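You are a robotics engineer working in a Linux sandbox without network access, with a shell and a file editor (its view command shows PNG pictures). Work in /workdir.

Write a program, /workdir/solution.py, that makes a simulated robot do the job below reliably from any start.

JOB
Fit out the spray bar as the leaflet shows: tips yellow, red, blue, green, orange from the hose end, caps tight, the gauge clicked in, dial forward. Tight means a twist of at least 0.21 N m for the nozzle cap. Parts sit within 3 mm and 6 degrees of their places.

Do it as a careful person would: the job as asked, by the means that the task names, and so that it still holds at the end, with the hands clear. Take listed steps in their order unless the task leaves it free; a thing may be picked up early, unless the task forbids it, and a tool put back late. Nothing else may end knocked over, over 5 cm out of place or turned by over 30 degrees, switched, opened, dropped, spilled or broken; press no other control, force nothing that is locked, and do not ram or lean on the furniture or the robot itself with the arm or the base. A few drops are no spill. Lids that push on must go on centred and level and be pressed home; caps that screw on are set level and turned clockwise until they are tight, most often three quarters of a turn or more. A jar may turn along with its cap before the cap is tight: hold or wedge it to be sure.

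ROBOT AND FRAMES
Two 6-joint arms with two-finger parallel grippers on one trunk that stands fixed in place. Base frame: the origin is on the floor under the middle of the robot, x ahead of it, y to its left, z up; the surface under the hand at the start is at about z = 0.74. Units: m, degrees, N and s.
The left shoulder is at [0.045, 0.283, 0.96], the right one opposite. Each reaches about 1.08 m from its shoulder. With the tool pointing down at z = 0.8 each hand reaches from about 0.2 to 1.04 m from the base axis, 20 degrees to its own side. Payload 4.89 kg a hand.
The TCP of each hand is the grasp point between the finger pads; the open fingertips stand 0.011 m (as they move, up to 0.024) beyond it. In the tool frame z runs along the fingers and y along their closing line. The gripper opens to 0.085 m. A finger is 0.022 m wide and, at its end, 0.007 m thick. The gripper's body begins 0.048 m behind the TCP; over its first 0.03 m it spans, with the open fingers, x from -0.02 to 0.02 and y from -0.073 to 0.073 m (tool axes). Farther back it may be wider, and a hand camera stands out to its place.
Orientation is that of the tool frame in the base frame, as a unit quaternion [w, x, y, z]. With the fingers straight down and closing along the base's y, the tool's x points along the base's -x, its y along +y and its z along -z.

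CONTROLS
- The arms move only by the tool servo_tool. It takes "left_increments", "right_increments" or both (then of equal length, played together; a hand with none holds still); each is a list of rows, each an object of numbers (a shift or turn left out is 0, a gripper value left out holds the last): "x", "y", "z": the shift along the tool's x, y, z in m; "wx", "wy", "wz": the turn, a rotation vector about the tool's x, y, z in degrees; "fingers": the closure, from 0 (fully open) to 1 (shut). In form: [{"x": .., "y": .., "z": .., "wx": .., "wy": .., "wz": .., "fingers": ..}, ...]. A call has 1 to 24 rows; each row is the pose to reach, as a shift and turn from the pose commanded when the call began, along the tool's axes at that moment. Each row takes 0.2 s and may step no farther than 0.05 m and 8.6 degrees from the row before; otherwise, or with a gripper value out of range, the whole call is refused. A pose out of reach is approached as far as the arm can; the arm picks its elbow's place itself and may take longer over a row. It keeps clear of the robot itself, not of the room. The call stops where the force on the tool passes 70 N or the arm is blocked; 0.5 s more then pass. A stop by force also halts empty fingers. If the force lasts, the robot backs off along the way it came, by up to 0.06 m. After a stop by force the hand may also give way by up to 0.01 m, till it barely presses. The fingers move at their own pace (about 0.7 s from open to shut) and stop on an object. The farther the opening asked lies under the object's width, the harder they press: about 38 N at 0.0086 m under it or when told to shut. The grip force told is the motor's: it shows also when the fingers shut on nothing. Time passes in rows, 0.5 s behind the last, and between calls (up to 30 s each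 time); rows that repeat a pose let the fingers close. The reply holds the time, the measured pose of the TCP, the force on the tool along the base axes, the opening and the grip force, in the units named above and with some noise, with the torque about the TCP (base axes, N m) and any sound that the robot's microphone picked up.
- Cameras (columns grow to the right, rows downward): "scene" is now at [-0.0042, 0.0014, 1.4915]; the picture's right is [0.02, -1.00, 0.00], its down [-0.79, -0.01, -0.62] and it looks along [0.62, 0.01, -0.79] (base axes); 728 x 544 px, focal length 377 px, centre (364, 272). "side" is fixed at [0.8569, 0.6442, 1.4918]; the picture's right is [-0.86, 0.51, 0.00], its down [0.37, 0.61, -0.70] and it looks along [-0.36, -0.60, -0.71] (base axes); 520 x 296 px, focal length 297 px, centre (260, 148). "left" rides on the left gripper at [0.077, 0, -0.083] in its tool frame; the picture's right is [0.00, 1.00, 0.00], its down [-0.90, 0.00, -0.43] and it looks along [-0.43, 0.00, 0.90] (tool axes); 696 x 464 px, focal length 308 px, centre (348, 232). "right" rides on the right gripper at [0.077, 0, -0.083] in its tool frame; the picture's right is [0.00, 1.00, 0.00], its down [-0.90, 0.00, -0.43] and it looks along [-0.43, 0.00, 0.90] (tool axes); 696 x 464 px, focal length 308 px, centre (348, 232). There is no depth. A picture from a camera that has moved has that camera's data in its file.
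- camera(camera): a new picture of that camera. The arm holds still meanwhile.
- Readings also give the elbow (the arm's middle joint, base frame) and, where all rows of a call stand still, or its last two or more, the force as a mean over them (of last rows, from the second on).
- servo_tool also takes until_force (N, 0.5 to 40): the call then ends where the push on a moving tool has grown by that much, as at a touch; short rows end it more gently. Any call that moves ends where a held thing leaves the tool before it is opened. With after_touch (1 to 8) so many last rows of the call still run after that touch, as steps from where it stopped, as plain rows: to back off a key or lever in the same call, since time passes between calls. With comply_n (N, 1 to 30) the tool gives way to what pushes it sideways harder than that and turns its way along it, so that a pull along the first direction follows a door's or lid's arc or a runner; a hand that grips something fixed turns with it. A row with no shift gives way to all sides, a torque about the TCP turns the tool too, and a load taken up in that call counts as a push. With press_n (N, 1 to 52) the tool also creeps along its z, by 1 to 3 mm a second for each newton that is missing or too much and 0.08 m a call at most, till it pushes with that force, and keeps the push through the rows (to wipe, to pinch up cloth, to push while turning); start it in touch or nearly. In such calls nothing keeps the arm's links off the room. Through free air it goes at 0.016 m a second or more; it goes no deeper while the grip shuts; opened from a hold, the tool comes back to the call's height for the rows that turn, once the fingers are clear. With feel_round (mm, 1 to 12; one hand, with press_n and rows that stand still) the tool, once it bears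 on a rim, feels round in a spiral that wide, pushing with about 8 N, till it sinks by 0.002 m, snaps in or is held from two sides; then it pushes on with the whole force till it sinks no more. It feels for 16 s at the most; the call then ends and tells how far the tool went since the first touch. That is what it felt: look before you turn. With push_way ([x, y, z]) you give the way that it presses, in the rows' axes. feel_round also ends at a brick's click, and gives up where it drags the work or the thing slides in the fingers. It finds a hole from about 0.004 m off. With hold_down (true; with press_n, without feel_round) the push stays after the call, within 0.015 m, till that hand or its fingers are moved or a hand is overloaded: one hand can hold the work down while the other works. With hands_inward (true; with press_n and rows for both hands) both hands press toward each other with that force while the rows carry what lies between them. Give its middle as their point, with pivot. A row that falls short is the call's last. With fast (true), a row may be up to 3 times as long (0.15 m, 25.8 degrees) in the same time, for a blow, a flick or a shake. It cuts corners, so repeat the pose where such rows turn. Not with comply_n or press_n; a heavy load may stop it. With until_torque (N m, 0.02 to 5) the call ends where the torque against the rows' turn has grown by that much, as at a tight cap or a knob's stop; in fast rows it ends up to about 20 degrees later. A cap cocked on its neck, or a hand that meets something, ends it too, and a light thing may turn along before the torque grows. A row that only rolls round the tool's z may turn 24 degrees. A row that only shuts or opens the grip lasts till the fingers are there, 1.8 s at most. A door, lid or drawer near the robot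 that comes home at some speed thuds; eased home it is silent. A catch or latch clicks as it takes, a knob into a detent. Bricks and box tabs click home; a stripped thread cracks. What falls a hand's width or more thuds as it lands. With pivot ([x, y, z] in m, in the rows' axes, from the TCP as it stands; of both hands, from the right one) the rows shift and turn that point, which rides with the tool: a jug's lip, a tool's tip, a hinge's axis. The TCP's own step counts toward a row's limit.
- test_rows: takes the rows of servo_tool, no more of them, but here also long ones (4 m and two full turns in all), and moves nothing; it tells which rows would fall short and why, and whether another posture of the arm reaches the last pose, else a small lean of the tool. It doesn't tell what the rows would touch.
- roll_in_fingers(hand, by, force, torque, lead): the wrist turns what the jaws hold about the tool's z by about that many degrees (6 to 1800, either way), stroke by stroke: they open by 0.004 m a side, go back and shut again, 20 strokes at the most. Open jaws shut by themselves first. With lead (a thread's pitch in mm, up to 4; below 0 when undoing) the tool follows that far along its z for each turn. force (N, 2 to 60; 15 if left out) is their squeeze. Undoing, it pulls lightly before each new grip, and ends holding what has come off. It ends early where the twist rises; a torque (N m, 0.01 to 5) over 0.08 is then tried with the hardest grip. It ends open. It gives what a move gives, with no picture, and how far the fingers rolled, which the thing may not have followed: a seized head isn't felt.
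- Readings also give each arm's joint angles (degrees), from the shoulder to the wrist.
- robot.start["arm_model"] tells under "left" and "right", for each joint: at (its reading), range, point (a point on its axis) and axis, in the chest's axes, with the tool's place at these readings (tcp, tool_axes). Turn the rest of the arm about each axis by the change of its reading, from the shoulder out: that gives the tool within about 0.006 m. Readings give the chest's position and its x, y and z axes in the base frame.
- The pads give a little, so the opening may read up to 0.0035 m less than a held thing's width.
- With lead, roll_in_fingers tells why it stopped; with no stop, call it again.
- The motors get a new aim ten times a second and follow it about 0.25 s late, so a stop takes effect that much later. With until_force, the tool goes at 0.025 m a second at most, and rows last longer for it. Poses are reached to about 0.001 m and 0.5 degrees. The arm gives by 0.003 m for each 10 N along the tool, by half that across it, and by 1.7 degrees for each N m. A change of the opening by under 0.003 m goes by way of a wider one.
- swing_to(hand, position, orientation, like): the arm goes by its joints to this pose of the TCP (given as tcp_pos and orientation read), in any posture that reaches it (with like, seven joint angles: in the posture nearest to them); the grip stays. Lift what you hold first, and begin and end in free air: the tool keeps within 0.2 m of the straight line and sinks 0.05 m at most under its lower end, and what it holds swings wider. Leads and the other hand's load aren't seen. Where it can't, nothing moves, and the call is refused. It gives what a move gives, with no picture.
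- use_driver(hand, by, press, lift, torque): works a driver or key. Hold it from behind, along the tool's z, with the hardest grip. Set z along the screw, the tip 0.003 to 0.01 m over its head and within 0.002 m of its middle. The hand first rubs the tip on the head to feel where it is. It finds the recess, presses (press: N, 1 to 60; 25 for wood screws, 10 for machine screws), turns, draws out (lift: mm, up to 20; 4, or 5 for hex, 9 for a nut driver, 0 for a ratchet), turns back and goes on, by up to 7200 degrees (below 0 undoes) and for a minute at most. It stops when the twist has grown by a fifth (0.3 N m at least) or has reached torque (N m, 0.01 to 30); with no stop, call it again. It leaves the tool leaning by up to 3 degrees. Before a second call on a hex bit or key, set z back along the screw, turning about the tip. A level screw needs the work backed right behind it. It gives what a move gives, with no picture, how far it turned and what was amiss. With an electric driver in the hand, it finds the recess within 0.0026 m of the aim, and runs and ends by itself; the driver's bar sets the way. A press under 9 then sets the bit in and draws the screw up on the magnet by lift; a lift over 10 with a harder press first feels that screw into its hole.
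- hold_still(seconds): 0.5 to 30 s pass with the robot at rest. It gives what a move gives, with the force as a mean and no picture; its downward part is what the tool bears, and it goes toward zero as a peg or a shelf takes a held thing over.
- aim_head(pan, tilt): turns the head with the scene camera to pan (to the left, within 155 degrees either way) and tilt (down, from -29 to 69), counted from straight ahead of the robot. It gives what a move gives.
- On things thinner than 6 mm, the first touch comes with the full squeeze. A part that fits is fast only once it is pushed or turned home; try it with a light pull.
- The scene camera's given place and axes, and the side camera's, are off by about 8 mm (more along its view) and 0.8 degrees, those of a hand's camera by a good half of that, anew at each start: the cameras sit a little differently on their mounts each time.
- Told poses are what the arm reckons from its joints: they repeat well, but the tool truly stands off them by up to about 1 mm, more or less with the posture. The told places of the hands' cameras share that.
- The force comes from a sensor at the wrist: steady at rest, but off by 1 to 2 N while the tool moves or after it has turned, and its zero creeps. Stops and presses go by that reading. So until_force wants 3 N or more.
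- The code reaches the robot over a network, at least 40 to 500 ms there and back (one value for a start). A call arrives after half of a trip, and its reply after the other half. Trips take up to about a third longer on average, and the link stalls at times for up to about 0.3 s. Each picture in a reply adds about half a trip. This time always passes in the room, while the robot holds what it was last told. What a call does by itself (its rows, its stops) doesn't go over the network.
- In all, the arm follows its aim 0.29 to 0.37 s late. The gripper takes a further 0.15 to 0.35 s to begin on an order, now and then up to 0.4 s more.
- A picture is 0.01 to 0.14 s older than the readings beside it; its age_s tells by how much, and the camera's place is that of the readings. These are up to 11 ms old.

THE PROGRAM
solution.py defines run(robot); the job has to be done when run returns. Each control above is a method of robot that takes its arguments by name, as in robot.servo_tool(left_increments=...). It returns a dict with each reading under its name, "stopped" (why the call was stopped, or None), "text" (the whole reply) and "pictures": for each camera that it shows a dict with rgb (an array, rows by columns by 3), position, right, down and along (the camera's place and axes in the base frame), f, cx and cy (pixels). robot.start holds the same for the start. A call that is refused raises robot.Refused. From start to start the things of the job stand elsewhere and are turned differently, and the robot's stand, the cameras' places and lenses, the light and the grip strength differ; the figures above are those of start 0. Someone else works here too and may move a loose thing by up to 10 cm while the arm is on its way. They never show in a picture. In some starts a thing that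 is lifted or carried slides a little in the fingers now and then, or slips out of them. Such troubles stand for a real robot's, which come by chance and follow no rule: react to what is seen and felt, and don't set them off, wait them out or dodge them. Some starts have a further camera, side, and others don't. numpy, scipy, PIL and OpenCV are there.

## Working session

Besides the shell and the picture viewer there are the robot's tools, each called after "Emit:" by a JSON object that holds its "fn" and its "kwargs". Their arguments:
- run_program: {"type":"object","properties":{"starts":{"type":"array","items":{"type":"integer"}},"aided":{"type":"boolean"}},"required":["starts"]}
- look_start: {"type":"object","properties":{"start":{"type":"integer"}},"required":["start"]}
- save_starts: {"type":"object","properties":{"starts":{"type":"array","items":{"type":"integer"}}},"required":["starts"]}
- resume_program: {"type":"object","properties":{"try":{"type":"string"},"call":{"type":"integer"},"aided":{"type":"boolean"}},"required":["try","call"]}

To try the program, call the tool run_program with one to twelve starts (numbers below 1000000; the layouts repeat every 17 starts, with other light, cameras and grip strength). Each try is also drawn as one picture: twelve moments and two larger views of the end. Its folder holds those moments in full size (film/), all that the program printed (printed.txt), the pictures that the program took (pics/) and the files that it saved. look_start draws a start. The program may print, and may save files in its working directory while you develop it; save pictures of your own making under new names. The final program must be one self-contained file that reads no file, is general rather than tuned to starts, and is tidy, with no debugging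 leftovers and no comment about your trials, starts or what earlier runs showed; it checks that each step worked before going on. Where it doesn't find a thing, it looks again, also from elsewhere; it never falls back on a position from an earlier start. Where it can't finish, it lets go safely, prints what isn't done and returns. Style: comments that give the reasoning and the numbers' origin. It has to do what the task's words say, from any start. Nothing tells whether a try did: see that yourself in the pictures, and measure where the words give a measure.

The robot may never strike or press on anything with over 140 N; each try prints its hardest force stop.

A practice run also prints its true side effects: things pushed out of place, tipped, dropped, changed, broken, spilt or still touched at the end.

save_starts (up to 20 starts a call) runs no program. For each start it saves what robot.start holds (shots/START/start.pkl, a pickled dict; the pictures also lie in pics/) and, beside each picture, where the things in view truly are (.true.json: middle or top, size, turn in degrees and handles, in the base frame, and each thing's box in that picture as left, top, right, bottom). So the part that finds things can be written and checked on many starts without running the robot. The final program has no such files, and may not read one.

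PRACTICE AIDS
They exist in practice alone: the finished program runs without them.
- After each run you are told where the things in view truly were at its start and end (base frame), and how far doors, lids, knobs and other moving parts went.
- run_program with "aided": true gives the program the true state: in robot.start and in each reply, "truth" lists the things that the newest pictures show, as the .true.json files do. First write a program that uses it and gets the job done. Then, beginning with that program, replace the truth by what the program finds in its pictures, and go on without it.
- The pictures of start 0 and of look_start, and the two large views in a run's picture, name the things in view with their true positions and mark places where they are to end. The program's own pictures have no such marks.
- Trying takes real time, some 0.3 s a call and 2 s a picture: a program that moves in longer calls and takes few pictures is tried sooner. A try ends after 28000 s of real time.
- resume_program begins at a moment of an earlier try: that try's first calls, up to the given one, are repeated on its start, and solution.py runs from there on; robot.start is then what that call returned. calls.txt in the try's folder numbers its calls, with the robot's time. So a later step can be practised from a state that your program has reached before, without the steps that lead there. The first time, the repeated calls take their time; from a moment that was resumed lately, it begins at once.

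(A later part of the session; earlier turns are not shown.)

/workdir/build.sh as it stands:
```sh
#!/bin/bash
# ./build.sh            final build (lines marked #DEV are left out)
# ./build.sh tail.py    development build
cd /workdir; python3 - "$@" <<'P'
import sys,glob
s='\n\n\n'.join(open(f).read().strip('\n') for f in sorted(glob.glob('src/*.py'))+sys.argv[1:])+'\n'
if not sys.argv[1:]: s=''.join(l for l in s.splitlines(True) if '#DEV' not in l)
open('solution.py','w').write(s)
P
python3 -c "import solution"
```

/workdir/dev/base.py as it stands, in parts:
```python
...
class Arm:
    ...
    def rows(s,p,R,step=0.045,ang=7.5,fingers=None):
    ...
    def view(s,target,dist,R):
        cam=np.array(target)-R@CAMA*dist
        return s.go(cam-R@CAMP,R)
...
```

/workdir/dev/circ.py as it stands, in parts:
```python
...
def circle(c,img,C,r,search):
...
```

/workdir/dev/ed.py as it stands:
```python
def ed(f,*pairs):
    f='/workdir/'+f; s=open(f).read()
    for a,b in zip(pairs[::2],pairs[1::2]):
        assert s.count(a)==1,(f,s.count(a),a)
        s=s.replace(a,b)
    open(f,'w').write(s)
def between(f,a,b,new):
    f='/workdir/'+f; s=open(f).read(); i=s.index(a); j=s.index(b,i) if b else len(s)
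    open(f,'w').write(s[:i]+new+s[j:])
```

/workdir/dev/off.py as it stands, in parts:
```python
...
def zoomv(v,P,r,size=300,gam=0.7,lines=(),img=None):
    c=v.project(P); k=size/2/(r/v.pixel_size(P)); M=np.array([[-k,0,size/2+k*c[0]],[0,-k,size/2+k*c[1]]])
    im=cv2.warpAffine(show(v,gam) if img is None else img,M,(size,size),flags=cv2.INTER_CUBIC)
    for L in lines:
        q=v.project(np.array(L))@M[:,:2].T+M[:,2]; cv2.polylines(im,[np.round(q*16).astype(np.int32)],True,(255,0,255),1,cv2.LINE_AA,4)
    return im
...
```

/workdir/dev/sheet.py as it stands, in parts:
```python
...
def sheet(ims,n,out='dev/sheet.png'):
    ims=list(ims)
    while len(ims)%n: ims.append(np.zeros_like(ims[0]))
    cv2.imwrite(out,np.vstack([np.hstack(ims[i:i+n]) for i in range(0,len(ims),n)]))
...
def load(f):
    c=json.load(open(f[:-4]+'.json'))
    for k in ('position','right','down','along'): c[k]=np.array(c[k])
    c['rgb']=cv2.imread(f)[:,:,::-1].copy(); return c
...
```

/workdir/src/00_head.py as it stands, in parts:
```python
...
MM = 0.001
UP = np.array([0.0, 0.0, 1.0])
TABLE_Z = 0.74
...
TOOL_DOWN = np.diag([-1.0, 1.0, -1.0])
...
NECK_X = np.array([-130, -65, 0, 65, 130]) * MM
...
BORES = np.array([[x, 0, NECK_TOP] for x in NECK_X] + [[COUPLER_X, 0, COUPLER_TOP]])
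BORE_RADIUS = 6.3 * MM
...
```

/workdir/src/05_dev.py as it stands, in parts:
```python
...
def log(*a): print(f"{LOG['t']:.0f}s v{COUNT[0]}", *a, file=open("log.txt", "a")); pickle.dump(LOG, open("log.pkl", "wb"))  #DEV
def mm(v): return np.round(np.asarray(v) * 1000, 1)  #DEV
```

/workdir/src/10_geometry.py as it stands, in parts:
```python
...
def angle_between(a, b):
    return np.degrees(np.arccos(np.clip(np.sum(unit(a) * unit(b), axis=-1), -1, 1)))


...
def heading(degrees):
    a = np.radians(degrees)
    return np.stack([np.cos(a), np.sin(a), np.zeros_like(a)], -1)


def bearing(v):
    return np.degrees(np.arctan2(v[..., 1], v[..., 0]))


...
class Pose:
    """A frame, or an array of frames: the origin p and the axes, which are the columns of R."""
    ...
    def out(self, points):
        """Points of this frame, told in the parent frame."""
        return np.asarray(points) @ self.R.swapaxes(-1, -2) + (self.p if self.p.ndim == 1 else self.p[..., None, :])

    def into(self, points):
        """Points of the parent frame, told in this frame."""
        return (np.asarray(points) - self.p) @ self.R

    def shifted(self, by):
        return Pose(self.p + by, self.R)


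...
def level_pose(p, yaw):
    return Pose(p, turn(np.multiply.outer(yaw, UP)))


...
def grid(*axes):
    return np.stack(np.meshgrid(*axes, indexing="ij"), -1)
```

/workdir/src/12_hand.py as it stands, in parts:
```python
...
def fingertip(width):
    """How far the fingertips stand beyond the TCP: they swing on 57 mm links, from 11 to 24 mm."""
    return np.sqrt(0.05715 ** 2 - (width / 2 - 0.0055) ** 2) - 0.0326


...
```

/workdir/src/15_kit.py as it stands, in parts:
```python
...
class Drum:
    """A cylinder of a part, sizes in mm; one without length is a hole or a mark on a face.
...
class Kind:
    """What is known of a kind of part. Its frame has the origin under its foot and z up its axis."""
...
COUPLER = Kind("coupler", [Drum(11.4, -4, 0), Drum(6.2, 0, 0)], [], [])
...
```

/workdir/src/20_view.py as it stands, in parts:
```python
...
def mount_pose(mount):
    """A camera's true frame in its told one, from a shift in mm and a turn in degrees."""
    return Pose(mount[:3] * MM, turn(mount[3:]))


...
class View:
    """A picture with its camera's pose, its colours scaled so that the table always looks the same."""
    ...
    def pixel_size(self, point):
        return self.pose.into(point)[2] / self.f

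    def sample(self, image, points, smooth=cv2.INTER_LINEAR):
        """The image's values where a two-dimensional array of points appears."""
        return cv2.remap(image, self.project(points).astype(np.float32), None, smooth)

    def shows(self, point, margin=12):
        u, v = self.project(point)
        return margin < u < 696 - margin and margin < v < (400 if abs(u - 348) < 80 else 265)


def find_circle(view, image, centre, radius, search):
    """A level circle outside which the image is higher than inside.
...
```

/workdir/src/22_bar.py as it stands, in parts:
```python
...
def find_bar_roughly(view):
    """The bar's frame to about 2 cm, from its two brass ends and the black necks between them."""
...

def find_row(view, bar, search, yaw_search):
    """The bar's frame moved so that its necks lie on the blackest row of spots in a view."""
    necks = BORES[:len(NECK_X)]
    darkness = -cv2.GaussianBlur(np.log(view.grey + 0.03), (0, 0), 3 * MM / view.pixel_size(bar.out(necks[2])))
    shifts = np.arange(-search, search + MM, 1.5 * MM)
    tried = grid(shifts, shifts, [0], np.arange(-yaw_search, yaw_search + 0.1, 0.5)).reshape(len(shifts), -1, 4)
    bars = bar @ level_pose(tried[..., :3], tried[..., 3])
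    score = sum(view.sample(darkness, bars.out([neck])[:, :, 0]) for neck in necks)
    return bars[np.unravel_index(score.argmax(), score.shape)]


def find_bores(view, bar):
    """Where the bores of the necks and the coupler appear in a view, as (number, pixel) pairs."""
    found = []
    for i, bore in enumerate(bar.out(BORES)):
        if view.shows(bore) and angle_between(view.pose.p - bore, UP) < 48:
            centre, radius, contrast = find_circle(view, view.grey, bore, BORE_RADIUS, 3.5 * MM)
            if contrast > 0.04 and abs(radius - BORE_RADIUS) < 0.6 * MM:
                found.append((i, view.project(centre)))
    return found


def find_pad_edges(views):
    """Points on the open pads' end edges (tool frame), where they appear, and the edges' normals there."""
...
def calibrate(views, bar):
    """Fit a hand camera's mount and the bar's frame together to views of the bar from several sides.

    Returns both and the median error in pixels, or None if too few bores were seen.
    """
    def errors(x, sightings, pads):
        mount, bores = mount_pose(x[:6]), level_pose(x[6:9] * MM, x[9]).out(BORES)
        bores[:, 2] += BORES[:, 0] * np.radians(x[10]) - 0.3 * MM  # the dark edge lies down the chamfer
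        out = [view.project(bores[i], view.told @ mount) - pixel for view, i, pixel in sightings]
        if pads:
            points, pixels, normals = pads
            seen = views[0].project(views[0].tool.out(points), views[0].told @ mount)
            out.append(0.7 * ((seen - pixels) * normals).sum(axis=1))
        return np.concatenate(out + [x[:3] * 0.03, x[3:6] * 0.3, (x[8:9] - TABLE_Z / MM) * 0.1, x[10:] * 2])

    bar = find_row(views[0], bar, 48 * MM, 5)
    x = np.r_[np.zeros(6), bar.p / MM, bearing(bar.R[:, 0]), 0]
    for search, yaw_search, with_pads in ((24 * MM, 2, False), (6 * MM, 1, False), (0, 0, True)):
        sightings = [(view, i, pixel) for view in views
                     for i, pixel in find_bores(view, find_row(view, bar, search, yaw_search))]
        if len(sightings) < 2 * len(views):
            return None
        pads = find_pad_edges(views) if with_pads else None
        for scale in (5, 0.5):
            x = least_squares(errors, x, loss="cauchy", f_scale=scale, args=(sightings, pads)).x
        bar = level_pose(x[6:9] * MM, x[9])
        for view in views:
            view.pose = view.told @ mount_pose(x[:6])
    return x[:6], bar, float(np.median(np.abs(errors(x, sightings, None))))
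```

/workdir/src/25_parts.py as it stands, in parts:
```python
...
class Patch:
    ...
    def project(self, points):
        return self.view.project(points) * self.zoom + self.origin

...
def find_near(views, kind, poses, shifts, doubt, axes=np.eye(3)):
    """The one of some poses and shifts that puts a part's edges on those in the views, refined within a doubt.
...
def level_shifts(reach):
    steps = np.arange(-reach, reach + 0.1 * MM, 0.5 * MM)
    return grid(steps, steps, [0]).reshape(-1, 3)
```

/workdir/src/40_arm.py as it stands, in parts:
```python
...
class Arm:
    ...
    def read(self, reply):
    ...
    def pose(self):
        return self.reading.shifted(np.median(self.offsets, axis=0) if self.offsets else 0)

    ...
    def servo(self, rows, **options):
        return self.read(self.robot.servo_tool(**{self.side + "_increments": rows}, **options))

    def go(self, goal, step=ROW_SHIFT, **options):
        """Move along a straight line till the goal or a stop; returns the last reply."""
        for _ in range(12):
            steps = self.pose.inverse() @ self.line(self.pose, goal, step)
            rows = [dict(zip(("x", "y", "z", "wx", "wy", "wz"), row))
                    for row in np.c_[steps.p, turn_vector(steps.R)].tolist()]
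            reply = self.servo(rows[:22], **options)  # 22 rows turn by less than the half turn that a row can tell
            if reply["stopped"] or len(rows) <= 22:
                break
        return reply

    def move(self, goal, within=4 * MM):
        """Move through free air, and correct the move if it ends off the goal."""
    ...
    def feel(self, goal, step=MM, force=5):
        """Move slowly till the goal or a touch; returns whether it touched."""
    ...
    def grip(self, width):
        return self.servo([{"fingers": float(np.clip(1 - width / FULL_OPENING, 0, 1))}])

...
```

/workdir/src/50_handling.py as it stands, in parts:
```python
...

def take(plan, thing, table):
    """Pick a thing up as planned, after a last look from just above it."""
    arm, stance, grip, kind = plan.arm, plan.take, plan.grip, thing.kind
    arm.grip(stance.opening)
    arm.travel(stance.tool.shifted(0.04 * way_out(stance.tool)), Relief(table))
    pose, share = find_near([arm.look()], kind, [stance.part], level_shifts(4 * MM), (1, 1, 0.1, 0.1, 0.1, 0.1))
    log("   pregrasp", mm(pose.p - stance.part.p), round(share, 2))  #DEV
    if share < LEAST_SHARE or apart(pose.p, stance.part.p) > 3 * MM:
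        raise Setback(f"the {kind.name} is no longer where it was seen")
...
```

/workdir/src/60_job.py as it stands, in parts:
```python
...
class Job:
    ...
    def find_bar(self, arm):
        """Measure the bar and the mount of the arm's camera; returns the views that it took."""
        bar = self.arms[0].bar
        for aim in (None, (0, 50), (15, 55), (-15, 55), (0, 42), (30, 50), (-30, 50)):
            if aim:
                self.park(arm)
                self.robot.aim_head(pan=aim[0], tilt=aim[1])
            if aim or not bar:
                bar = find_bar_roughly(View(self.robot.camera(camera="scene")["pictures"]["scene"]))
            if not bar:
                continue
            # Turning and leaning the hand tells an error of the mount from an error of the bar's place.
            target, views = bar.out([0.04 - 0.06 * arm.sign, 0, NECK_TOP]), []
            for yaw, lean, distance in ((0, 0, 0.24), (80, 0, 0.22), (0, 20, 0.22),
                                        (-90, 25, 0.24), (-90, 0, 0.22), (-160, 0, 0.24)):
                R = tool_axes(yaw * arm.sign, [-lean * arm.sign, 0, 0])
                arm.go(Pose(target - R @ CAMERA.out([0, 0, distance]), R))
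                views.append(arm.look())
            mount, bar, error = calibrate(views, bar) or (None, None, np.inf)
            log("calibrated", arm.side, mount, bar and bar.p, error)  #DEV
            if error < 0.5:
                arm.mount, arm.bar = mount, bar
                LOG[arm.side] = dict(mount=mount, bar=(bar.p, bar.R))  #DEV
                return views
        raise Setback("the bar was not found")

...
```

```bash
cd /workdir; cat > /tmp/a.py <<'E'
exec(open('/workdir/dev/off.py').read())
d='runs/008_start6'
b0=find_bar_roughly(View(load(sorted(glob.glob(d+'/pics/*scene.png'))[1])))
vs=[View(load(f),width=.0852) for f in sorted(glob.glob(f'{d}/pics/*left.png'))[1:7]]
b=find_row(vs[0],b0,.048,5); print(b.p,bearing(b.R[:,0])); ims=[]
for v in vs:
    r=find_row(v,b,.024,2); print(r.p,bearing(r.R[:,0]),[(round(c[1]*1000,1),round(c[2],3)) for c in [find_circle(v,v.grey,p,BORE_RADIUS,.0035) for p in r.out(BORES) if v.shows(p)]])
    ims.append(zoomv(v,r.out(BORES[2]),.03,200))
sheet(ims,6)
E
python3 /tmp/a.py | sed 's/np.float64//g'
```

```text
[0.6074 0.1565 0.74  ] -91.60707517583377
[0.6074 0.155  0.74  ] -91.60707517583377 [((7.0), 0.092), ((5.5), 0.105), ((5.5), 0.101), ((6.9), 0.05), ((5.9), -0.0), ((4.8), 0.043)]
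[0.6117 0.1504 0.74  ] -90.10707517583377 [((7.0), 0.033), ((5.4), 0.093), ((5.8), 0.1), ((6.5), 0.034)]
[0.6043 0.1521 0.74  ] -93.10707517583378 [((5.5), 0.086), ((6.9), 0.07), ((4.9), 0.011), ((5.6), 0.041), ((5.2), 0.0)]
[0.6149 0.1578 0.74  ] -90.10707517583377 [((5.7), 0.091), ((5.3), 0.074), ((6.8), 0.005), ((6.7), 0.021), ((5.8), 0.024), ((6.7), -0.011)]
[0.6164 0.1577 0.74  ] -89.60707517583377 [((6.0), 0.053), ((5.9), 0.121), ((5.8), 0.123), ((6.9), 0.017), ((5.3), 0.017)]
[0.6195 0.1592 0.74  ] -90.10707517583377 [((6.3), 0.034), ((5.8), 0.022), ((5.9), 0.179), ((5.8), 0.152), ((6.6), 0.086)]
```

View /workdir/dev/sheet.png

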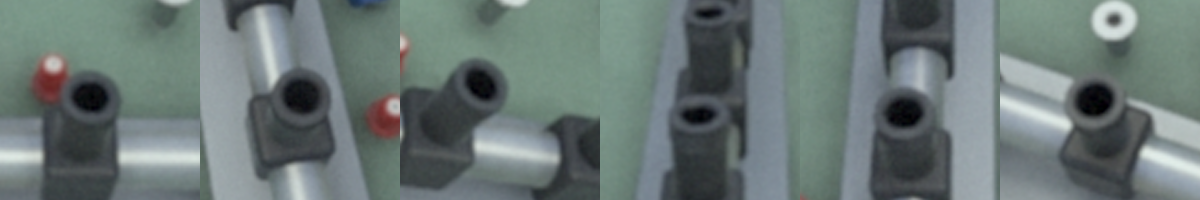

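```bash
cd /workdir; cat > /tmp/e.py <<'E'
exec(open('/workdir/dev/ed.py').read())
between('src/22_bar.py','def find_row','def find_bores','''def find_row(view, bar, aside, up, yaw):
    """The bar's frame, moved by up to so many mm and degrees, that puts its necks on a view's blackest spots."""
    necks = BORES[:len(NECK_X)]
    darkness = -cv2.GaussianBlur(np.log(view.grey + 0.03), (0, 0), 3 * MM / view.pixel_size(bar.out(necks[2])))
    shifts = np.arange(-aside, aside + 1, 2)
    tried = grid(shifts, shifts, np.arange(-up, up + 1, 4), np.arange(-yaw, yaw + 1)).reshape(len(shifts), -1, 4)
    origins, yaws = bar.p + tried[..., :3] * MM, bearing(bar.R[:, 0]) + tried[..., 3]
    score = sum(view.sample(darkness, origins + x * heading(yaws) + z * UP) for x, _, z in necks)
    best = np.unravel_index(score.argmax(), score.shape)
    return level_pose(origins[best], yaws[best])


''')
ed('src/22_bar.py','''    bar = find_row(views[0], bar, 48 * MM, 5)
''','''    bar = find_row(views[0], bar, 48, 28, 6)
    bar.p[2] = TABLE_Z
''','''    for search, yaw_search, with_pads in ((24 * MM, 2, False), (6 * MM, 1, False), (0, 0, True)):''','''    for search, with_pads in (((24, 28, 2), False), ((6, 4, 1), False), ((0, 0, 0), True)):''','find_row(view, bar, search, yaw_search)','find_row(view, bar, *search)')
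E
python3 /tmp/e.py; ./build.sh dev/none.py
cat > /tmp/a.py <<'E'
exec(open('/workdir/dev/off.py').read())
import time
for d in sorted(glob.glob('runs/008_*')):
    b0=find_bar_roughly(View(load(sorted(glob.glob(d+'/pics/*scene.png'))[1])))
    for side in ('left','right'):
        fs=sorted(glob.glob(f'{d}/pics/*{side}.png'))[1:7]
        if len(fs)<6: continue
        t=time.time(); r=calibrate([View(load(f),width=.0852) for f in fs],b0)
        print(d[9:],side[0],*(r and (np.round(r[0][:3],1),mm(r[1].p),round(r[2],2)) or [None]),end=' | ')
    print()
E
python3 /tmp/a.py
```

```text
start10 l [ 1.3  1.  -9.4] [ 664.9 -244.   740. ] 0.09 | start10 r [-0.8  1.9  5.6] [ 664.7 -244.5  738.4] 0.16 | 
start11 l [ 2.2 -0.4  3.2] [665.2 154.5 740.1] 0.12 | start11 r [-1.1 -0.7 -8.1] [664.9 155.  740.9] 0.11 | 
start12 l [-1.6 -4.4  9.1] [664.3 -43.8 740.2] 0.12 | 
start13 l [5.1 0.8 4.7] [614.1 155.1 739.6] 0.12 | start13 r [-0.7  4.1 -3.3] [613.8 156.5 740.1] 0.11 | 
start16 l [ 1.8 -1.1  8.3] [714.   55.1 739.1] 0.13 | start16 r [ 1.4 -4.3 -2.9] [714.7  55.2 740.3] 0.09 | 
start19 l [-4.9 -2.5 -0.5] [715.1 156.2 740. ] 0.13 | start19 r [-0.7 -0.2 -1.4] [714.9 155.3 740. ] 0.15 | 
start21 l [ 1.2 -2.8 -2.2] [715.4 103.4 740.1] 0.09 | start21 r [-3.1  0.  -7. ] [714.6 104.5 740.4] 0.08 | 
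start3 l [ 2.5 -1.9 -5.3] [714.  105.4 739.4] 0.09 | start3 r [ 1.8 -0.5  0.1] [715.5 104.9 740.9] 0.08 | 
start5 l [-3.2  3.1  0.2] [665.9  56.  739.4] 0.1 | start5 r [-5.4 -2.5  1.7] [665.3  54.9 740.1] 0.12 | 
start6 l [  0.9   6.5 -11. ] [615.9 154.7 736.9] 0.18 | 
start8 l [-0.7  5.8 -1.1] [715.8  54.2 739.5] 0.22 | start8 r [-1.6 -1.7  4.3] [714.1  55.2 740.7] 0.13 | 
start9 l [-1.8  1.3  9. ] [715.9  55.6 739.4] 0.17 | start9 r [-1.3  0.4 -1.7] [715.8  54.8 739.4] 0.11 | 
```

```bash
cd /workdir; cat > /tmp/a.py <<'E'
exec(open('/workdir/dev/off.py').read())
ims=[]
for d,side in (('runs/008_start6','left'),('runs/008_start10','right')):
    b0=find_bar_roughly(View(load(sorted(glob.glob(d+'/pics/*scene.png'))[1])))
    vs=[View(load(f),width=.0852) for f in sorted(glob.glob(f'{d}/pics/*{side}.png'))[1:7]]
    m,b,e=calibrate(vs,b0); print(vs[0].f,m,b.p)
    P,px,n=find_pad_edges(vs); q=vs[0].project(vs[0].tool.out(P)); print(np.round(((q-px)*n).sum(1).reshape(4,8),1))
    print([[ (i,*np.round(v.project(b.out(BORES[i]))-p,1).tolist()) for i,p in find_bores(v,b)] for v in vs])
    im=(255*np.median([v.rgb for v in vs],axis=0)[:,:,::-1].clip(0,1)**.7).astype(np.uint8)[240:420,170:530]; im=cv2.resize(im,None,fx=2,fy=2,interpolation=cv2.INTER_CUBIC)
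    for a in q: cv2.circle(im,tuple(np.round((a-[170,240])*2+.5).astype(int)),1,(255,0,255),-1)
    ims.append(im)
cv2.imwrite('dev/sheet.png',np.hstack(ims))
E
python3 /tmp/a.py
```

```text
308.2 [  0.9062   6.5133 -11.0084   0.6213  -0.437   -0.4326] [0.6159 0.1547 0.7369]
[[ 0.1  0.1 -0.  -0.  -0.   0.2  0.1  0.2]
 [ 0.5  0.3  0.3  0.3  0.1  0.1 -0.  -0.2]
 [-0.1  0.   0.  -0.1  0.   0.   0.   0. ]
 [ 0.3  0.3  0.2  0.3 -0.   0.  -0.2 -0.1]]
[[(0, 0.1, 0.5), (1, -0.2, 0.5), (2, -0.5, 0.6), (3, -0.3, 0.3)], [(1, -0.3, 0.2), (2, -0.2, -0.5), (3, -0.1, -1.0)], [(1, 0.9, -0.1), (2, 0.6, 0.1)], [(0, 0.0, -2.7)], [(0, -0.2, -0.3), (1, -0.1, -0.4), (2, 0.1, -0.1)], [(0, 0.4, 0.1), (1, 0.0, 0.2), (2, -0.1, 0.2), (3, 0.2, 0.2), (4, 0.6, 0.6)]]
308.2 [-0.8256  1.8913  5.6026 -0.2859 -0.0679  0.4949] [ 0.6647 -0.2445  0.7384]
[[ 0.1 -0.  -0.1  0.   0.1  0.1  0.1  0.2]
 [ 0.2  0.3  0.2  0.   0.1 -0.2  0.1 -0.1]
 [-0.1  0.1  0.1  0.2  0.1 -0.2 -0.2  0.1]
 [ 0.  -0.   0.2 -0.1  0.1 -0.   0.1  0.1]]
[[(1, 0.3, -0.1), (2, 0.2, -0.0), (3, 0.2, -0.1), (4, -0.1, -0.2)], [(3, -0.1, 0.2), (4, -0.3, 0.2)], [(2, 0.2, 0.5), (3, 0.4, 0.4), (4, 0.2, 0.5), (5, -0.3, 1.7)], [(4, -0.2, 0.3), (5, -0.3, 0.1)], [(2, -0.0, 0.6), (3, -0.1, 0.4), (4, 0.3, 0.2), (5, 0.4, 0.3)], [(2, -0.2, -0.0), (3, 0.1, -0.2), (4, 0.0, -0.0), (5, 0.3, 0.2)]]
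```

View /workdir/dev/sheet.png

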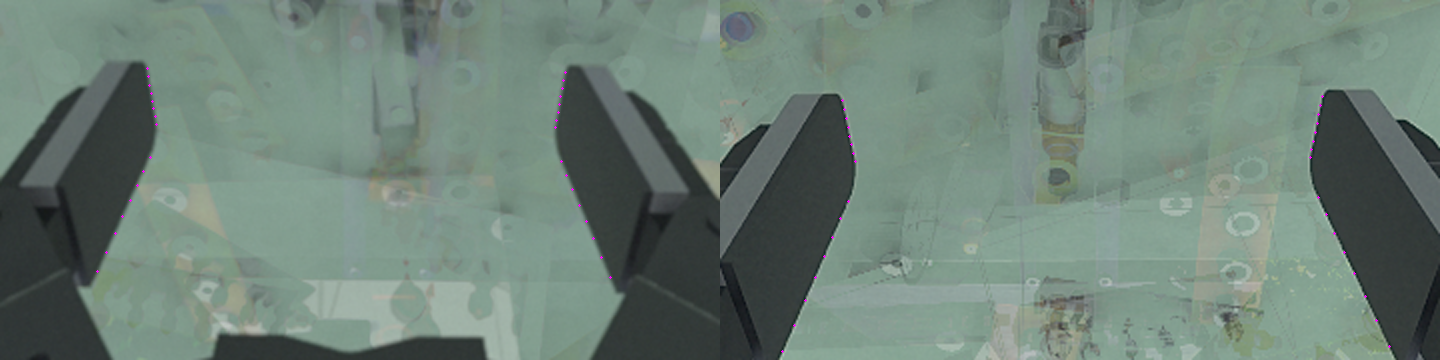

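```bash
cd /workdir; cat > /tmp/a.py <<'E'
exec(open('/workdir/dev/off.py').read())
import time
r=float(sys.argv[1])
NECK = Kind("neck", [Drum(r, -12, 0), Drum(6.3, 0, 0)], [], [])
old=find_bores
def find_bores(view,bar):
    found=[]
    for i,bore in enumerate(bar.out(BORES)):
        if view.shows(bore) and angle_between(view.pose.p - bore, UP) < 48:
            p,share=find_near([view],NECK if i<5 else COUPLER,[Pose(bore)],level_shifts(3*MM),(3,3,.01,.01,.01,.01))
            if share>0.35: found.append((i,view.project(p.p)))
    return found
for d in sorted(glob.glob('runs/008_*'))[::-1][:7]:
    b0=find_bar_roughly(View(load(sorted(glob.glob(d+'/pics/*scene.png'))[1])))
    for side in ('left','right'):
        fs=sorted(glob.glob(f'{d}/pics/*{side}.png'))[1:7]
        if len(fs)<6: continue
        t=time.time(); r=calibrate([View(load(f),width=.0852) for f in fs],b0)
        print(d[9:],side[0],*(r and (np.round(r[0][:3],1),mm(r[1].p),round(r[2],2)) or [None]),round(time.time()-t),end=' | ')
    print()
E
export OMP_NUM_THREADS=1; python3 /tmp/a.py 10 > /tmp/o1 & python3 /tmp/a.py 10.5 > /tmp/o2; wait; cat /tmp/o1 /tmp/o2
```

```text
start9 l [-1.8  1.2  9.1] [715.9  55.5 740.1] 0.18 2 | start9 r [-1.1  0.3 -1.6] [716.1  54.6 739.9] 0.14 2 | 
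start8 l [-0.6  5.8 -1. ] [715.8  54.2 739.8] 0.2 2 | start8 r [-1.4 -1.7  4.3] [714.2  55.2 741.2] 0.12 2 | 
start6 l [  1.    6.3 -11. ] [615.9 154.6 737.5] 0.25 2 | 
start5 l [-3.2  3.1  0.2] [665.9  56.  739.6] 0.14 1 | start5 r [-5.4 -2.7  1.8] [665.5  54.8 741. ] 0.16 2 | 
start3 l [ 2.5 -1.9 -5.3] [714.2 105.4 740. ] 0.1 2 | start3 r [ 1.7 -0.6  0. ] [715.4 104.9 741.4] 0.14 1 | 
start21 l [ 1.2 -2.9 -2.1] [715.5 103.2 740.8] 0.13 1 | start21 r [-3.1  0.2 -7. ] [714.7 104.5 740.6] 0.1 1 | 
start19 l [-4.8 -2.7 -0.4] [715.1 156.1 740.6] 0.16 1 | start19 r [-0.6 -0.2 -1.4] [715.  155.4 740.7] 0.2 1 | 
start9 l [-1.6  1.3  9.2] [715.7  55.3 739.6] 0.32 2 | start9 r [-1.1  0.2 -1.6] [716.1  54.6 739.4] 0.17 2 | 
start8 l [-0.5  6.  -1.1] [715.6  54.2 739.6] 0.3 1 | start8 r [-1.4 -1.8  4.3] [714.3  55.3 740.7] 0.22 1 | 
start6 l [  1.4   6.2 -10.9] [615.6 154.6 738.2] 0.35 1 | 
start5 l [-3.1  3.   0.2] [665.9  55.9 739.2] 0.15 1 | start5 r [-5.4 -2.8  1.8] [665.7  54.8 740.4] 0.19 1 | 
start3 l [ 2.7 -1.8 -5.3] [714.  105.3 739.3] 0.17 2 | start3 r [ 1.6 -0.6  0.2] [715.2 105.1 741.2] 0.16 2 | 
start21 l [ 1.  -2.9 -2.1] [715.6 103.4 740.2] 0.21 1 | start21 r [-3.1  0.2 -7. ] [714.5 104.4 740.1] 0.14 2 | 
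start19 l [-4.5 -2.6 -0.5] [715.  156.3 740.2] 0.18 1 | start19 r [-0.5 -0.2 -1.4] [715.  155.3 740.3] 0.24 1 | 
```

```bash
cd /workdir; cat > /tmp/a.py <<'E'
exec(open('/workdir/dev/off.py').read())
for d in sorted(glob.glob('runs/008_*'))[int(sys.argv[1])::2]:
    b0=find_bar_roughly(View(load(sorted(glob.glob(d+'/pics/*scene.png'))[1])))
    for side in ('left','right'):
        fs=sorted(glob.glob(f'{d}/pics/*{side}.png'))[1:15]
        if len(fs)<6: continue
        vs=[View(load(f),width=.0852) for f in fs]; m,b,e=calibrate(vs[:6],b0)
        for v in vs: v.pose=v.told@mount_pose(m)
        S=[(v,i,p) for v in vs for i,p in find_bores(v,b) if i<5]; P,px,n=find_pad_edges(vs[:6])
        def proj(v,X,x):
            q=(v.told@mount_pose(x[:6])).into(X); q=q[...,:2]/q[...,2:]
            return v.centre+v.f*(1+x[11]/100)*q*(1+x[12]/100*(q**2).sum(-1,keepdims=True))
        def err(x,w):
            B=level_pose(x[6:9]*MM,x[9]).out(BORES); B[:,2]+=BORES[:,0]*np.radians(x[10])-.0003
            return np.concatenate([proj(v,B[i],x)-p for v,i,p in S]+[.7*((proj(vs[0],vs[0].tool.out(P),x)-px)*n).sum(1),x[10:11]*2,x[11:]*w])
        o=f'{d[14:]:2} {side[0]} n{len(S)}'
        for w in ([1e3,1e3],[.01,1e3],[1e3,.01],[.01,.01]):
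            r=least_squares(err,np.r_[m,b.p/MM,bearing(b.R[:,0]),0,0,0],loss='soft_l1',f_scale=.3,args=(np.array(w),))
            o+=f' | c{r.cost:4.1f} z{r.x[8]:.1f} f{r.x[11]:4.1f} k{r.x[12]:4.1f}'
        print(o)
E
export OMP_NUM_THREADS=1; python3 /tmp/a.py 0 > /tmp/o1 & python3 /tmp/a.py 1 > /tmp/o2; wait; cat /tmp/o1 /tmp/o2
```

```text
10 l n33 | c 2.1 z739.8 f 0.0 k-0.0 | c 2.1 z739.7 f 0.1 k-0.0 | c 2.0 z739.9 f 0.0 k-0.2 | c 2.0 z739.9 f 0.1 k-0.2
10 r n21 | c 0.8 z738.4 f 0.0 k 0.0 | c 0.8 z738.4 f 0.0 k 0.0 | c 0.8 z738.4 f-0.0 k 0.0 | c 0.8 z738.4 f-0.0 k 0.0
12 l n19 | c 0.8 z740.2 f-0.0 k-0.0 | c 0.8 z740.3 f-0.2 k-0.0 | c 0.8 z740.2 f-0.0 k-0.1 | c 0.8 z740.4 f-0.2 k-0.3
16 l n32 | c 1.4 z739.4 f-0.0 k 0.0 | c 1.4 z739.4 f-0.1 k 0.0 | c 1.3 z739.3 f-0.0 k 0.2 | c 1.3 z739.4 f-0.1 k 0.2
16 r n22 | c 0.7 z740.4 f-0.0 k 0.0 | c 0.7 z740.5 f-0.1 k 0.0 | c 0.6 z740.3 f-0.0 k 0.1 | c 0.6 z740.5 f-0.2 k 0.1
21 l n32 | c 1.2 z740.3 f 0.0 k 0.0 | c 1.1 z740.0 f 0.3 k 0.0 | c 1.2 z740.2 f 0.0 k 0.2 | c 1.1 z740.0 f 0.3 k 0.1
21 r n21 | c 0.5 z740.2 f 0.0 k 0.0 | c 0.5 z740.1 f 0.2 k-0.0 | c 0.5 z740.2 f 0.0 k 0.0 | c 0.5 z740.1 f 0.2 k-0.0
5  l n32 | c 0.9 z739.3 f-0.0 k-0.0 | c 0.9 z739.4 f-0.2 k-0.0 | c 0.8 z739.4 f-0.0 k-0.3 | c 0.8 z739.5 f-0.1 k-0.3
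5  r n22 | c 1.0 z740.3 f 0.0 k 0.0 | c 1.0 z740.1 f 0.2 k 0.0 | c 0.7 z739.9 f-0.0 k 0.4 | c 0.7 z739.9 f-0.0 k 0.4
8  l n33 | c 3.7 z739.4 f 0.0 k-0.0 | c 3.7 z739.3 f 0.1 k-0.0 | c 3.3 z739.8 f 0.0 k-0.8 | c 3.3 z739.6 f 0.2 k-0.9
8  r n23 | c 1.4 z741.0 f-0.0 k 0.0 | c 1.4 z741.1 f-0.0 k 0.0 | c 1.2 z740.8 f-0.0 k 0.3 | c 1.1 z741.2 f-0.4 k 0.4
11 l n32 | c 1.2 z740.2 f 0.0 k 0.0 | c 1.2 z740.0 f 0.1 k 0.0 | c 1.1 z740.1 f 0.0 k 0.1 | c 1.1 z740.0 f 0.1 k 0.1
11 r n22 | c 0.6 z741.0 f 0.0 k 0.0 | c 0.6 z741.0 f 0.0 k 0.0 | c 0.6 z741.0 f-0.0 k 0.1 | c 0.6 z741.0 f-0.0 k 0.1
13 l n29 | c 1.2 z739.5 f-0.0 k-0.0 | c 1.0 z740.2 f-0.7 k-0.0 | c 1.2 z739.6 f-0.0 k-0.1 | c 0.9 z740.2 f-0.7 k-0.1
13 r n19 | c 0.8 z740.6 f 0.0 k 0.0 | c 0.8 z740.4 f 0.3 k 0.0 | c 0.6 z740.2 f-0.0 k 0.4 | c 0.6 z740.3 f-0.1 k 0.4
19 l n30 | c 1.9 z740.2 f-0.0 k 0.0 | c 1.8 z740.4 f-0.2 k 0.0 | c 1.8 z740.1 f-0.0 k 0.1 | c 1.8 z740.3 f-0.3 k 0.2
19 r n25 | c 1.2 z740.2 f-0.0 k 0.0 | c 1.0 z740.8 f-0.8 k 0.0 | c 1.2 z740.1 f-0.0 k 0.2 | c 0.9 z740.7 f-0.9 k 0.2
3  l n32 | c 0.8 z739.3 f-0.0 k-0.0 | c 0.7 z739.7 f-0.4 k-0.0 | c 0.8 z739.4 f-0.0 k-0.1 | c 0.7 z739.7 f-0.4 k-0.1
3  r n23 | c 0.5 z741.1 f-0.0 k 0.0 | c 0.5 z741.2 f-0.1 k 0.0 | c 0.5 z741.0 f-0.0 k 0.1 | c 0.5 z741.2 f-0.2 k 0.1
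6  l n18 | c 2.4 z737.0 f-0.0 k-0.0 | c 1.6 z739.3 f-2.3 k-0.0 | c 2.2 z737.5 f-0.0 k-1.5 | c 1.6 z739.4 f-2.2 k-0.8
9  l n32 | c 1.5 z739.5 f-0.0 k 0.0 | c 1.0 z740.2 f-0.7 k 0.0 | c 1.4 z739.4 f-0.0 k 0.1 | c 1.0 z740.1 f-0.8 k 0.2
9  r n22 | c 0.6 z739.6 f-0.0 k 0.0 | c 0.6 z739.6 f-0.1 k 0.0 | c 0.6 z739.5 f-0.0 k 0.1 | c 0.6 z739.6 f-0.1 k 0.1
```

```bash
cd /workdir; grep -h age_s runs/008_start6/pics/*left.json | head -c 600; cat > /tmp/e.py <<'E'
exec(open('/workdir/dev/ed.py').read())
ed('src/40_arm.py','''            reply = self.servo(rows[:22], **options)  # 22 rows turn by less than the half turn that a row can tell
''','''            # 22 rows turn by less than the half turn that a row can tell. Two more let the arm come to rest.
            reply = self.servo(rows[:22] if len(rows) > 22 else rows + rows[-1:] * 2, **options)
''')
ed('src/60_job.py','''                arm.mount, arm.bar = mount, bar
''','''                arm.mount, arm.bar = mount, bar.shifted(feel_height(arm, bar.out(BORES[2])) * UP)
''')
ed('src/50_handling.py','''def take(plan''','''def feel_height(arm, top):
    """How much higher than it was seen the top of a neck is to the touch of the shut fingers."""
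    over = Pose(top + fingertip(0) * UP, TOOL_DOWN)
    arm.move(over.shifted(0.1 * UP))
    arm.grip(0)
    arm.move(over.shifted(8 * MM * UP))
    touched = arm.feel(over.shifted(-7 * MM * UP), 0.7 * MM, 3)
    higher = arm.pose.p[2] - over.p[2]
    log("height", touched, mm(higher))  #DEV
    arm.move(over.shifted(0.1 * UP))
    return higher if touched else 0


def take(plan''')
E
python3 /tmp/e.py; ./build.sh dev/none.py
```

```text
{"position": [0.5741, 0.4607, 1.1343], "right": [-0.0005, 1.0, 0.0004], "down": [0.9022, 0.0003, 0.4311], "along": [0.4311, 0.0005, -0.9022], "f": 308.2, "cx": 348.0, "cy": 232.0, "age_s": 0.043}
{"position": [0.4912, 0.1841, 1.0347], "right": [-0.0012, 1.0, 0.0016], "down": [0.904, 0.0004, 0.4276], "along": [0.4276, 0.002, -0.9039], "f": 308.2, "cx": 348.0, "cy": 232.0, "age_s": 0.034}
{"position": [0.5789, 0.093, 1.0158], "right": [-0.9854, 0.1703, 0.0012], "down": [0.1542, 0.8895, 0.4301], "along": [0.0722, 0.424, -0.9028], "f": 308.2, "cx": 348.0, "cy": 232.0, "age_s": 0.033}
{"position": 
```

Emit:
{"fn": "run_program", "kwargs": {"starts": [6]}}

```text
start 6: the program ran to its end; ended at 3815 s after 2014 calls; force stops 0; side effects: none; picture: runs/019_start6/film.png
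truly, at the start (base frame, m): nozzle strainer middle [0.474, 0.287, 0.754], turned -86.0 degrees; yellow nozzle tip middle [0.633, -0.102, 0.768], turned 131.0 degrees; nozzle strainer middle [0.699, 0.11, 0.754], turned -111.0 degrees; red nozzle tip middle [0.663, 0.162, 0.751], turned 178.0 degrees; nozzle strainer middle [0.539, 0.386, 0.754], turned -101.0 degrees; blue nozzle tip middle [0.67, 0.224, 0.748], turned -45.0 degrees; nozzle strainer middle [0.44, 0.103, 0.754], turned -90.0 degrees; green nozzle tip middle [0.419, 0.018, 0.751], turned 23.0 degrees; nozzle strainer middle [0.561, 0.133, 0.754], turned -108.0 degrees; orange nozzle tip middle [0.505, -0.147, 0.751], turned 24.0 degrees; nozzle cap middle [0.555, 0.56, 0.749], turned -147.0 degrees; nozzle cap middle [0.715, 0.531, 0.749], turned -129.0 degrees; nozzle cap middle [0.806, 0.406, 0.749], turned -134.0 degrees; nozzle cap middle [0.733, -0.147, 0.749], turned 17.0 degrees; nozzle cap middle [0.634, -0.114, 0.749], turned -102.0 degrees; pressure gauge middle [0.717, 0.016, 0.776], turned 146.0 degrees
truly, at the end (base frame, m): nozzle strainer middle [0.573, 0.18, 0.755], turned 75.0 degrees; yellow nozzle tip middle [0.614, 0.285, 0.831], turned -170.0 degrees; nozzle strainer middle [0.615, 0.09, 0.81], turned -120.0 degrees; red nozzle tip middle [0.749, 0.168, 0.748], turned -80.0 degrees; blue nozzle tip middle [0.697, 0.422, 0.748], turned -29.0 degrees; nozzle strainer middle [0.615, 0.154, 0.81], turned -83.0 degrees; green nozzle tip middle [0.366, -0.012, 0.751], turned -23.0 degrees; nozzle strainer middle [0.615, 0.22, 0.81], turned -90.0 degrees; orange nozzle tip middle [0.505, -0.147, 0.751], turned 24.0 degrees; nozzle cap middle [0.615, 0.285, 0.822], turned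 167.0 degrees; nozzle cap middle [0.715, 0.531, 0.749], turned -129.0 degrees; nozzle cap middle [0.806, 0.406, 0.749], turned -134.0 degrees; nozzle cap middle [0.733, -0.147, 0.749], turned 17.0 degrees; nozzle cap middle [0.634, -0.114, 0.749], turned -102.0 degrees; pressure gauge middle [0.615, -0.05, 0.828], turned -90.0 degrees
icked up
Setback with the strainer in neck 5: no strainer was found that can be picked up
Setback with the strainer in neck 5: no strainer was found that can be picked up
Setback with the strainer in neck 5: no strainer was found that can be picked up
Setback with the strainer in neck 5: no strainer was found that can be picked up
Setback with the strainer in neck 5: no strainer was found that can be picked up
Setback with the strainer in neck 5: no strainer was found that can be picked up
Setback with the strainer in neck 5: no strainer was found that can be picked up
Setback with the red tip on neck 2: the red tip would not go in
Setback with the red tip on neck 2: the red tip would not go in
Setback with the red tip on neck 2: the red tip would not go in
Setback with the red tip on neck 2: the red tip would not go in
Setback with the red tip on neck 2: the red tip would not go in
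Setback with the red tip on neck 2: the red tip has slipped out of the fingers
Setback with the red tip on neck 2: no red tip was found that can be picked up
Setback with the red tip on neck 2: no red tip was found that can be picked up
Setback with the blue tip on neck 3: it found no way there; nothing moved
Setback with the blue tip on neck 3: the blue tip has slipped out of the fingers
Setback with the blue tip on neck 3: the cap is no longer where it was seen
Setback with the blue tip on neck 3: it found no way there; nothing moved
Setback with the blue tip on neck 3: it found no way there; nothing moved
Setback with the blue tip on neck 3: it found no way there; nothing moved
Setback with the blue tip on neck 3: it found no way there; nothing moved
Setback with the blue tip on neck 3: it found no way there; nothing moved
Setback with the green tip on neck 4: the green tip would not go in
Setback with the green tip on neck 4: the green tip is no longer where it was seen
Setback with the green tip on neck 4: the green tip would not go in
Setback with the green tip on neck 4: the green tip would not go in
Setback with the green tip on neck 4: the green tip would not go in
Setback with the green tip on neck 4: the green tip would not go in
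Setback with the green tip on neck 4: the green tip would not go in
Setback with the green tip on neck 4: the green tip would not go in
Not done: the strainer in neck 5, the red tip on neck 2, the blue tip on neck 3, the green tip on neck 4, the orange tip on neck 5, the cap on neck 2, the cap on neck 3, the cap on neck 4, the cap on neck 5
```

```bash
cd /workdir; f=runs/019_start6/log.txt; wc $f; grep -v '   \. the push' $f | cut -c1-190 | head -90
```

```text
  689 10809 58312 runs/019_start6/log.txt
25s v6 calibrated left [  0.7845   6.4182 -10.9623   0.5878  -0.3815  -0.4457] [0.616  0.1547 0.7368] 0.19348202195091804
38s v6      . stopped in row 13 (left hand): the force on the tool changed None [0.6159 0.1546 0.8427] [ 0.1 -0.1  0.3] 0.0
38s v6 height True 0.7
81s v20 calibrated right [-3.6071  2.0717 -1.9684  0.4001  0.1367  0.047 ] [0.615  0.1547 0.7406] 0.08960881362772
95s v20      . stopped in row 15 (right hand): the force on the tool change None [0.6151 0.155  0.846 ] [0.2 0.6 0.8] 0.0
95s v20 height True 0.0
115s v28 survey [('gau', np.float32(0.76)), ('yel', np.float32(0.81)), ('red', np.float32(0.71)), ('blu', np.float32(0.65)), ('gre', np.float32(0.79)), ('ora', np.float32(0.83)), ('cap', np.
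115s v28 == the strainer in neck 1
156s v32    inspect 0.08 [ -0.4  -0.3 -20.9] at [540.1 385.5 754.7] tilt 0 0.67
156s v32    plan left c0.3 w18 o0 d6.0 take c0.0 lean0 op28 leave c0.3 lean0
170s v33    pregrasp [-1.4 -0.  -0. ] 0.78
176s v33    gripped 17.2 [-0.3  0.2  0.1] [0.2 0.2 0.3]
184s v35    landmark [ 0.2  0.1 -0.4] 0.79
185s v36    held [-0.1 -0.   0. ] foot [-0.2 -0.   0. ] [ 0.1 -0.2  0. ] 0.7 17.2
189s v36      . stopped in row 6 (left hand): the force on the tool changed  None [0.6149 0.285  0.8652] [-1.1 -0.1 -0.6] 0.0172
189s v36    insert (0, 0) [-0.5  0.1 26.6] [-1.1 -0.1 -0.6]
190s v37    held [0.1 0.1 0. ] foot [0. 0. 0.] [ 0.2 -0.2  0. ] 0.73 17.2
203s v37    insert (2, 0) [-2.1  0.1  5.4] [ 3.1 -1.5  0.6]
208s v39    home? the strainer in neck 1 0.93 0.64 [-0.1 -0.5 -0.7] 0
208s v39 == the strainer in neck 2
227s v43    inspect 0.08 [ 0.1 -0.2 -0. ] at [475.1 286.8 754.6] tilt 0 0.69
227s v43    plan left c0.3 w18 o0 d6.0 take c0.0 lean0 op28 leave c0.3 lean0
241s v44    pregrasp [-1.2  0.2 -0. ] 0.71
248s v44    gripped 17.5 [ 0.1 -0.4  0.5] [ 0.2 -0.2  0.8]
256s v46    landmark [ 0.8  0.1 -0.3] 0.76
257s v47    held [0.3 0.1 0. ] foot [0.1 0.1 0. ] [-0.2 -0.6 -0. ] 0.73 17.5
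261s v47      . stopped in row 7 (left hand): the force on the tool changed  None [0.6159 0.2199 0.866 ] [-0.6 -0.3  0.2] 0.0175
261s v47    insert (0, 0) [-0.8  0.4 26.9] [-0.6 -0.3  0.2]
262s v47      . stopped in row 3 (left hand): the held thing left the tool;  None [0.6175 0.2198 0.8839] [ 0.  -0.3  0. ] 0.0
262s v47 SETBACK the strainer has slipped out of the fingers
264s v47 == the strainer in neck 2
293s v51    inspect 0.08 [ 1.2  0.1 -0. ] at [562.2 132.8 754.7] tilt 0 0.64
293s v51    plan left c0.3 w18 o0 d6.0 take c0.0 lean0 op28 leave c0.3 lean0
308s v52    pregrasp [-1.1  0.4 -0. ] 0.75
315s v52    gripped 0.0 [0.  0.8 2.5] [1.3 0.3 5.8]
317s v52 SETBACK the fingers did not close on the strainer as planned
318s v52 == the strainer in neck 2
349s v56    inspect 0.08 [ 0.1  0.4 -0. ] at [562.3 133.2 754.6] tilt 0 0.68
349s v56    plan left c0.3 w18 o0 d6.0 take c0.0 lean0 op28 leave c0.3 lean0
364s v57    pregrasp [-0.9  0.4 -0. ] 0.72
372s v57    gripped 17.5 [-0.1 -0.3 -0. ] [-0.2  0.  -0.2]
379s v59    landmark [ 0.2  0.2 -0.3] 0.75
381s v60    held [ 0.3 -0.   0. ] foot [0.1 0.2 0. ] [-0.4 -0.3  0. ] 0.71 17.5
384s v60      . stopped in row 7 (left hand): the force on the tool changed  None [0.6162 0.2199 0.8655] [0.3 0.1 0.1] 0.0175
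384s v60    insert (0, 0) [ 0.   0.3 26.9] [0.3 0.1 0.1]
386s v61    held [ 0.2 -0.1  0. ] foot [0.4 0.  0. ] [-0.2  0.5 -0. ] 0.73 17.5
396s v61    insert (2, 0) [-1.6 -0.1  5.7] [ 0.3 -0.2  0.1]
402s v63    home? the strainer in neck 2 0.9 0.63 [ 0.1  1.3 -1.2] 0
402s v63 == the strainer in neck 3
431s v67    inspect 0.08 [-81.4 110.2  -0.7] at [617.5 219.8 754. ] tilt 0 1.0
431s v67    inspect 0.2 [-81.4 110.2  -0.7] at [617.5 219.8 754. ] tilt 0 1.0
431s v67 SETBACK the strainer is no longer where it was seen
447s v67 == the strainer in neck 3
474s v71    inspect 0.08 [ 1.1 -0.1 -0. ] at [441.1 102.7 754.7] tilt 0 0.68
474s v71    plan left c0.3 w18 o0 d6.0 take c0.0 lean0 op28 leave c0.3 lean0
487s v72    pregrasp [-1.   0.6 -0. ] 0.7
494s v72    gripped 0.0 [-0.1 -0.   0.2] [-0.3  0.2  0.1]
495s v72 SETBACK the fingers did not close on the strainer as planned
497s v72 == the strainer in neck 3
528s v76    inspect 0.08 [176.4 117.2  -0.7] at [617.5 219.8 754. ] tilt 0 1.0
528s v76    inspect 0.2 [176.4 117.2  -0.7] at [617.5 219.8 754. ] tilt 0 1.0
528s v76 SETBACK the strainer is no longer where it was seen
544s v76 == the strainer in neck 3
609s v92 survey [('gau', np.float32(0.65)), ('yel', np.float32(0.8)), ('red', np.float32(0.76)), ('blu', np.float32(0.73)), ('gre', np.float32(0.68)), ('ora', np.float32(0.8)), ('cap', np.fl
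609s v92 SETBACK no strainer was found that can be picked up
623s v92 == the strainer in neck 3
656s v96    inspect 0.08 [ 1.2 -1.2 -0. ] at [471.9 169.8 754.7] tilt 0 0.66
656s v96    plan left c0.3 w18 o0 d6.0 take c0.0 lean0 op28 leave c0.3 lean0
670s v97    pregrasp [-1.4  0.5 -0. ] 0.69
676s v97    gripped 17.2 [-0.2 -0.   0.1] [ 0.1 -0.3  0.2]
684s v99    landmark [ 0.7  0.2 -0.4] 0.77
686s v100    held [0.3 0.3 0. ] foot [0.2 0.4 0. ] [-0.2 -0.1  0. ] 0.74 17.2
689s v100      . stopped in row 6 (left hand): the force on the tool changed  None [0.6156 0.1546 0.8656] [0.1 0.1 0.3] 0.0172
689s v100    insert (0, 0) [-1.1  0.  27. ] [0.1 0.1 0.3]
690s v101    held [-0.   0.1  0. ] foot [-0.  0.  0.] [ 0.1 -0.   0. ] 0.77 17.2
700s v101    insert (2, 0) [-1.9  0.7  6. ] [-0.1 -0.2 -0.4]
706s v103    home? the strainer in neck 3 0.89 0.65 [ 0.4  0.6 -0.8] 0
706s v103 == the strainer in neck 4
736s v107    inspect 0.08 [ 1.   0.2 -0. ] at [700.1 110.1 754.7] tilt 0 0.66
736s v107    plan left c0.3 w18 o0 d6.0 take c0.0 lean0 op28 leave c0.3 lean0
750s v108    pregrasp [-0.9  0.1 -0. ] 0.7
759s v108    gripped 17.2 [ 0.4  0.6 -0.2] [0.2 0.4 0.1]
766s v110    landmark [ 0.5  0.2 -0.4] 0.78
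768s v111    held [0.8 0.  0. ] foot [ 0.7 -0.1  0. ] [ 0.3 -0.3  0. ] 0.71 17.2
774s v111      . stopped in row 7 (left hand): the force on the tool changed  None [0.6172 0.0898 0.8655] [ 0.2  0.1 -0.1] 0.0172
774s v111    insert (0, 0) [-0.4  0.1 27.2] [ 0.2  0.1 -0.1]
776s v112    held [0.3 0.  0. ] foot [ 0.2 -0.   0. ] [ 0.1 -0.2  0. ] 0.64 17.2
785s v112    insert (2, 0) [-1.8  0.5  5.7] [ 0.  -0.3 -0.1]
791s v114    home? the strainer in neck 4 0.89 0.65 [-0.2  0.4 -1.1] 0
791s v114 == the strainer in neck 5
```

```bash
cd /workdir; ls runs/019_start6; ls runs/019_start6/pics | wc -l; ls -l --time-style=full-iso runs/019_start6/pics | awk '{print $7,$9}' | sed -n '2p;200p;600p;$p'; ls -ld --time-style=full-iso runs/* | awk '{print substr($7,1,8),$9}' | tr '\n' ' '; ls -l --time-style=full-iso dev/t_*.py | awk '{print substr($7,1,8),$9}' | tr '\n' ' '; for r in 008_start3 009_start1 019_start6; do tail -n1 runs/$r/calls.txt | cut -c1-100; grep -c camera runs/$r/calls.txt; done; tail -1 runs/019_start6/log.txt; sed -n 100,125p runs/019_start6/calls.txt | cut -c1-100
```

```text
calls.txt
film
film.png
log.pkl
log.txt
pics
printed.txt
solution.py
1162
00:00:00.000000000 000_left.json
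00:00:00.000000000 1214_left.json
00:00:00.000000000 1983_left.json
00:00:00.000000000 996_left.png
01:48:15 runs/002_start0 01:50:07 runs/003_start0 01:54:43 runs/004_start0 01:56:30 runs/005_start1 02:01:54 runs/006_start0 02:01:53 runs/006_start2 02:02:03 runs/006_start4 02:04:15 runs/007_start0 02:08:14 runs/008_start10 02:07:39 runs/008_start11 02:06:15 runs/008_start12 02:08:06 runs/008_start13 02:08:08 runs/008_start16 02:07:05 runs/008_start19 02:07:18 runs/008_start21 02:07:31 runs/008_start3 02:07:34 runs/008_start5 02:05:31 runs/008_start6 02:07:01 runs/008_start8 02:08:02 runs/008_start9 02:23:33 runs/009_start1 02:32:31 runs/010_start1 02:36:37 runs/011_start1 02:41:31 runs/012_start1 02:42:45 runs/013_start1 02:45:23 runs/014_start1 02:47:42 runs/015_start1 02:50:33 runs/016_start1 02:52:17 runs/017_start1 02:56:50 runs/018_start1 04:47:20 runs/019_start6 02:41:47 dev/t_cap.py 02:55:49 dev/t_flip.py 02:11:43 dev/t_phys.py 02:04:29 dev/t_survey.py 02:43:09 dev/t_tol.py 75 105.0 s servo_tool
35
301 641.8 s servo_tool
77
2008 3814.8 s servo_tool
577
3815s v576 END 9 736.172568291
100 186.8 s servo_tool
101 188.6 s servo_tool
102 189.9 s servo_tool
103 190.0 s camera
104 191.5 s servo_tool
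105 192.8 s servo_tool
106 198.1 s servo_tool
107 201.3 s servo_tool
108 202.6 s servo_tool
109 203.9 s servo_tool
110 205.2 s servo_tool
111 206.8 s servo_tool
112 206.9 s camera
113 208.5 s servo_tool
114 208.5 s camera
115 213.8 s servo_tool
116 215.5 s servo_tool
117 215.6 s camera
118 219.2 s servo_tool
119 219.3 s camera
120 222.9 s servo_tool
121 223.0 s camera
122 226.6 s servo_tool
123 226.7 s camera
124 234.9 s servo_tool
125 239.6 s servo_tool
```

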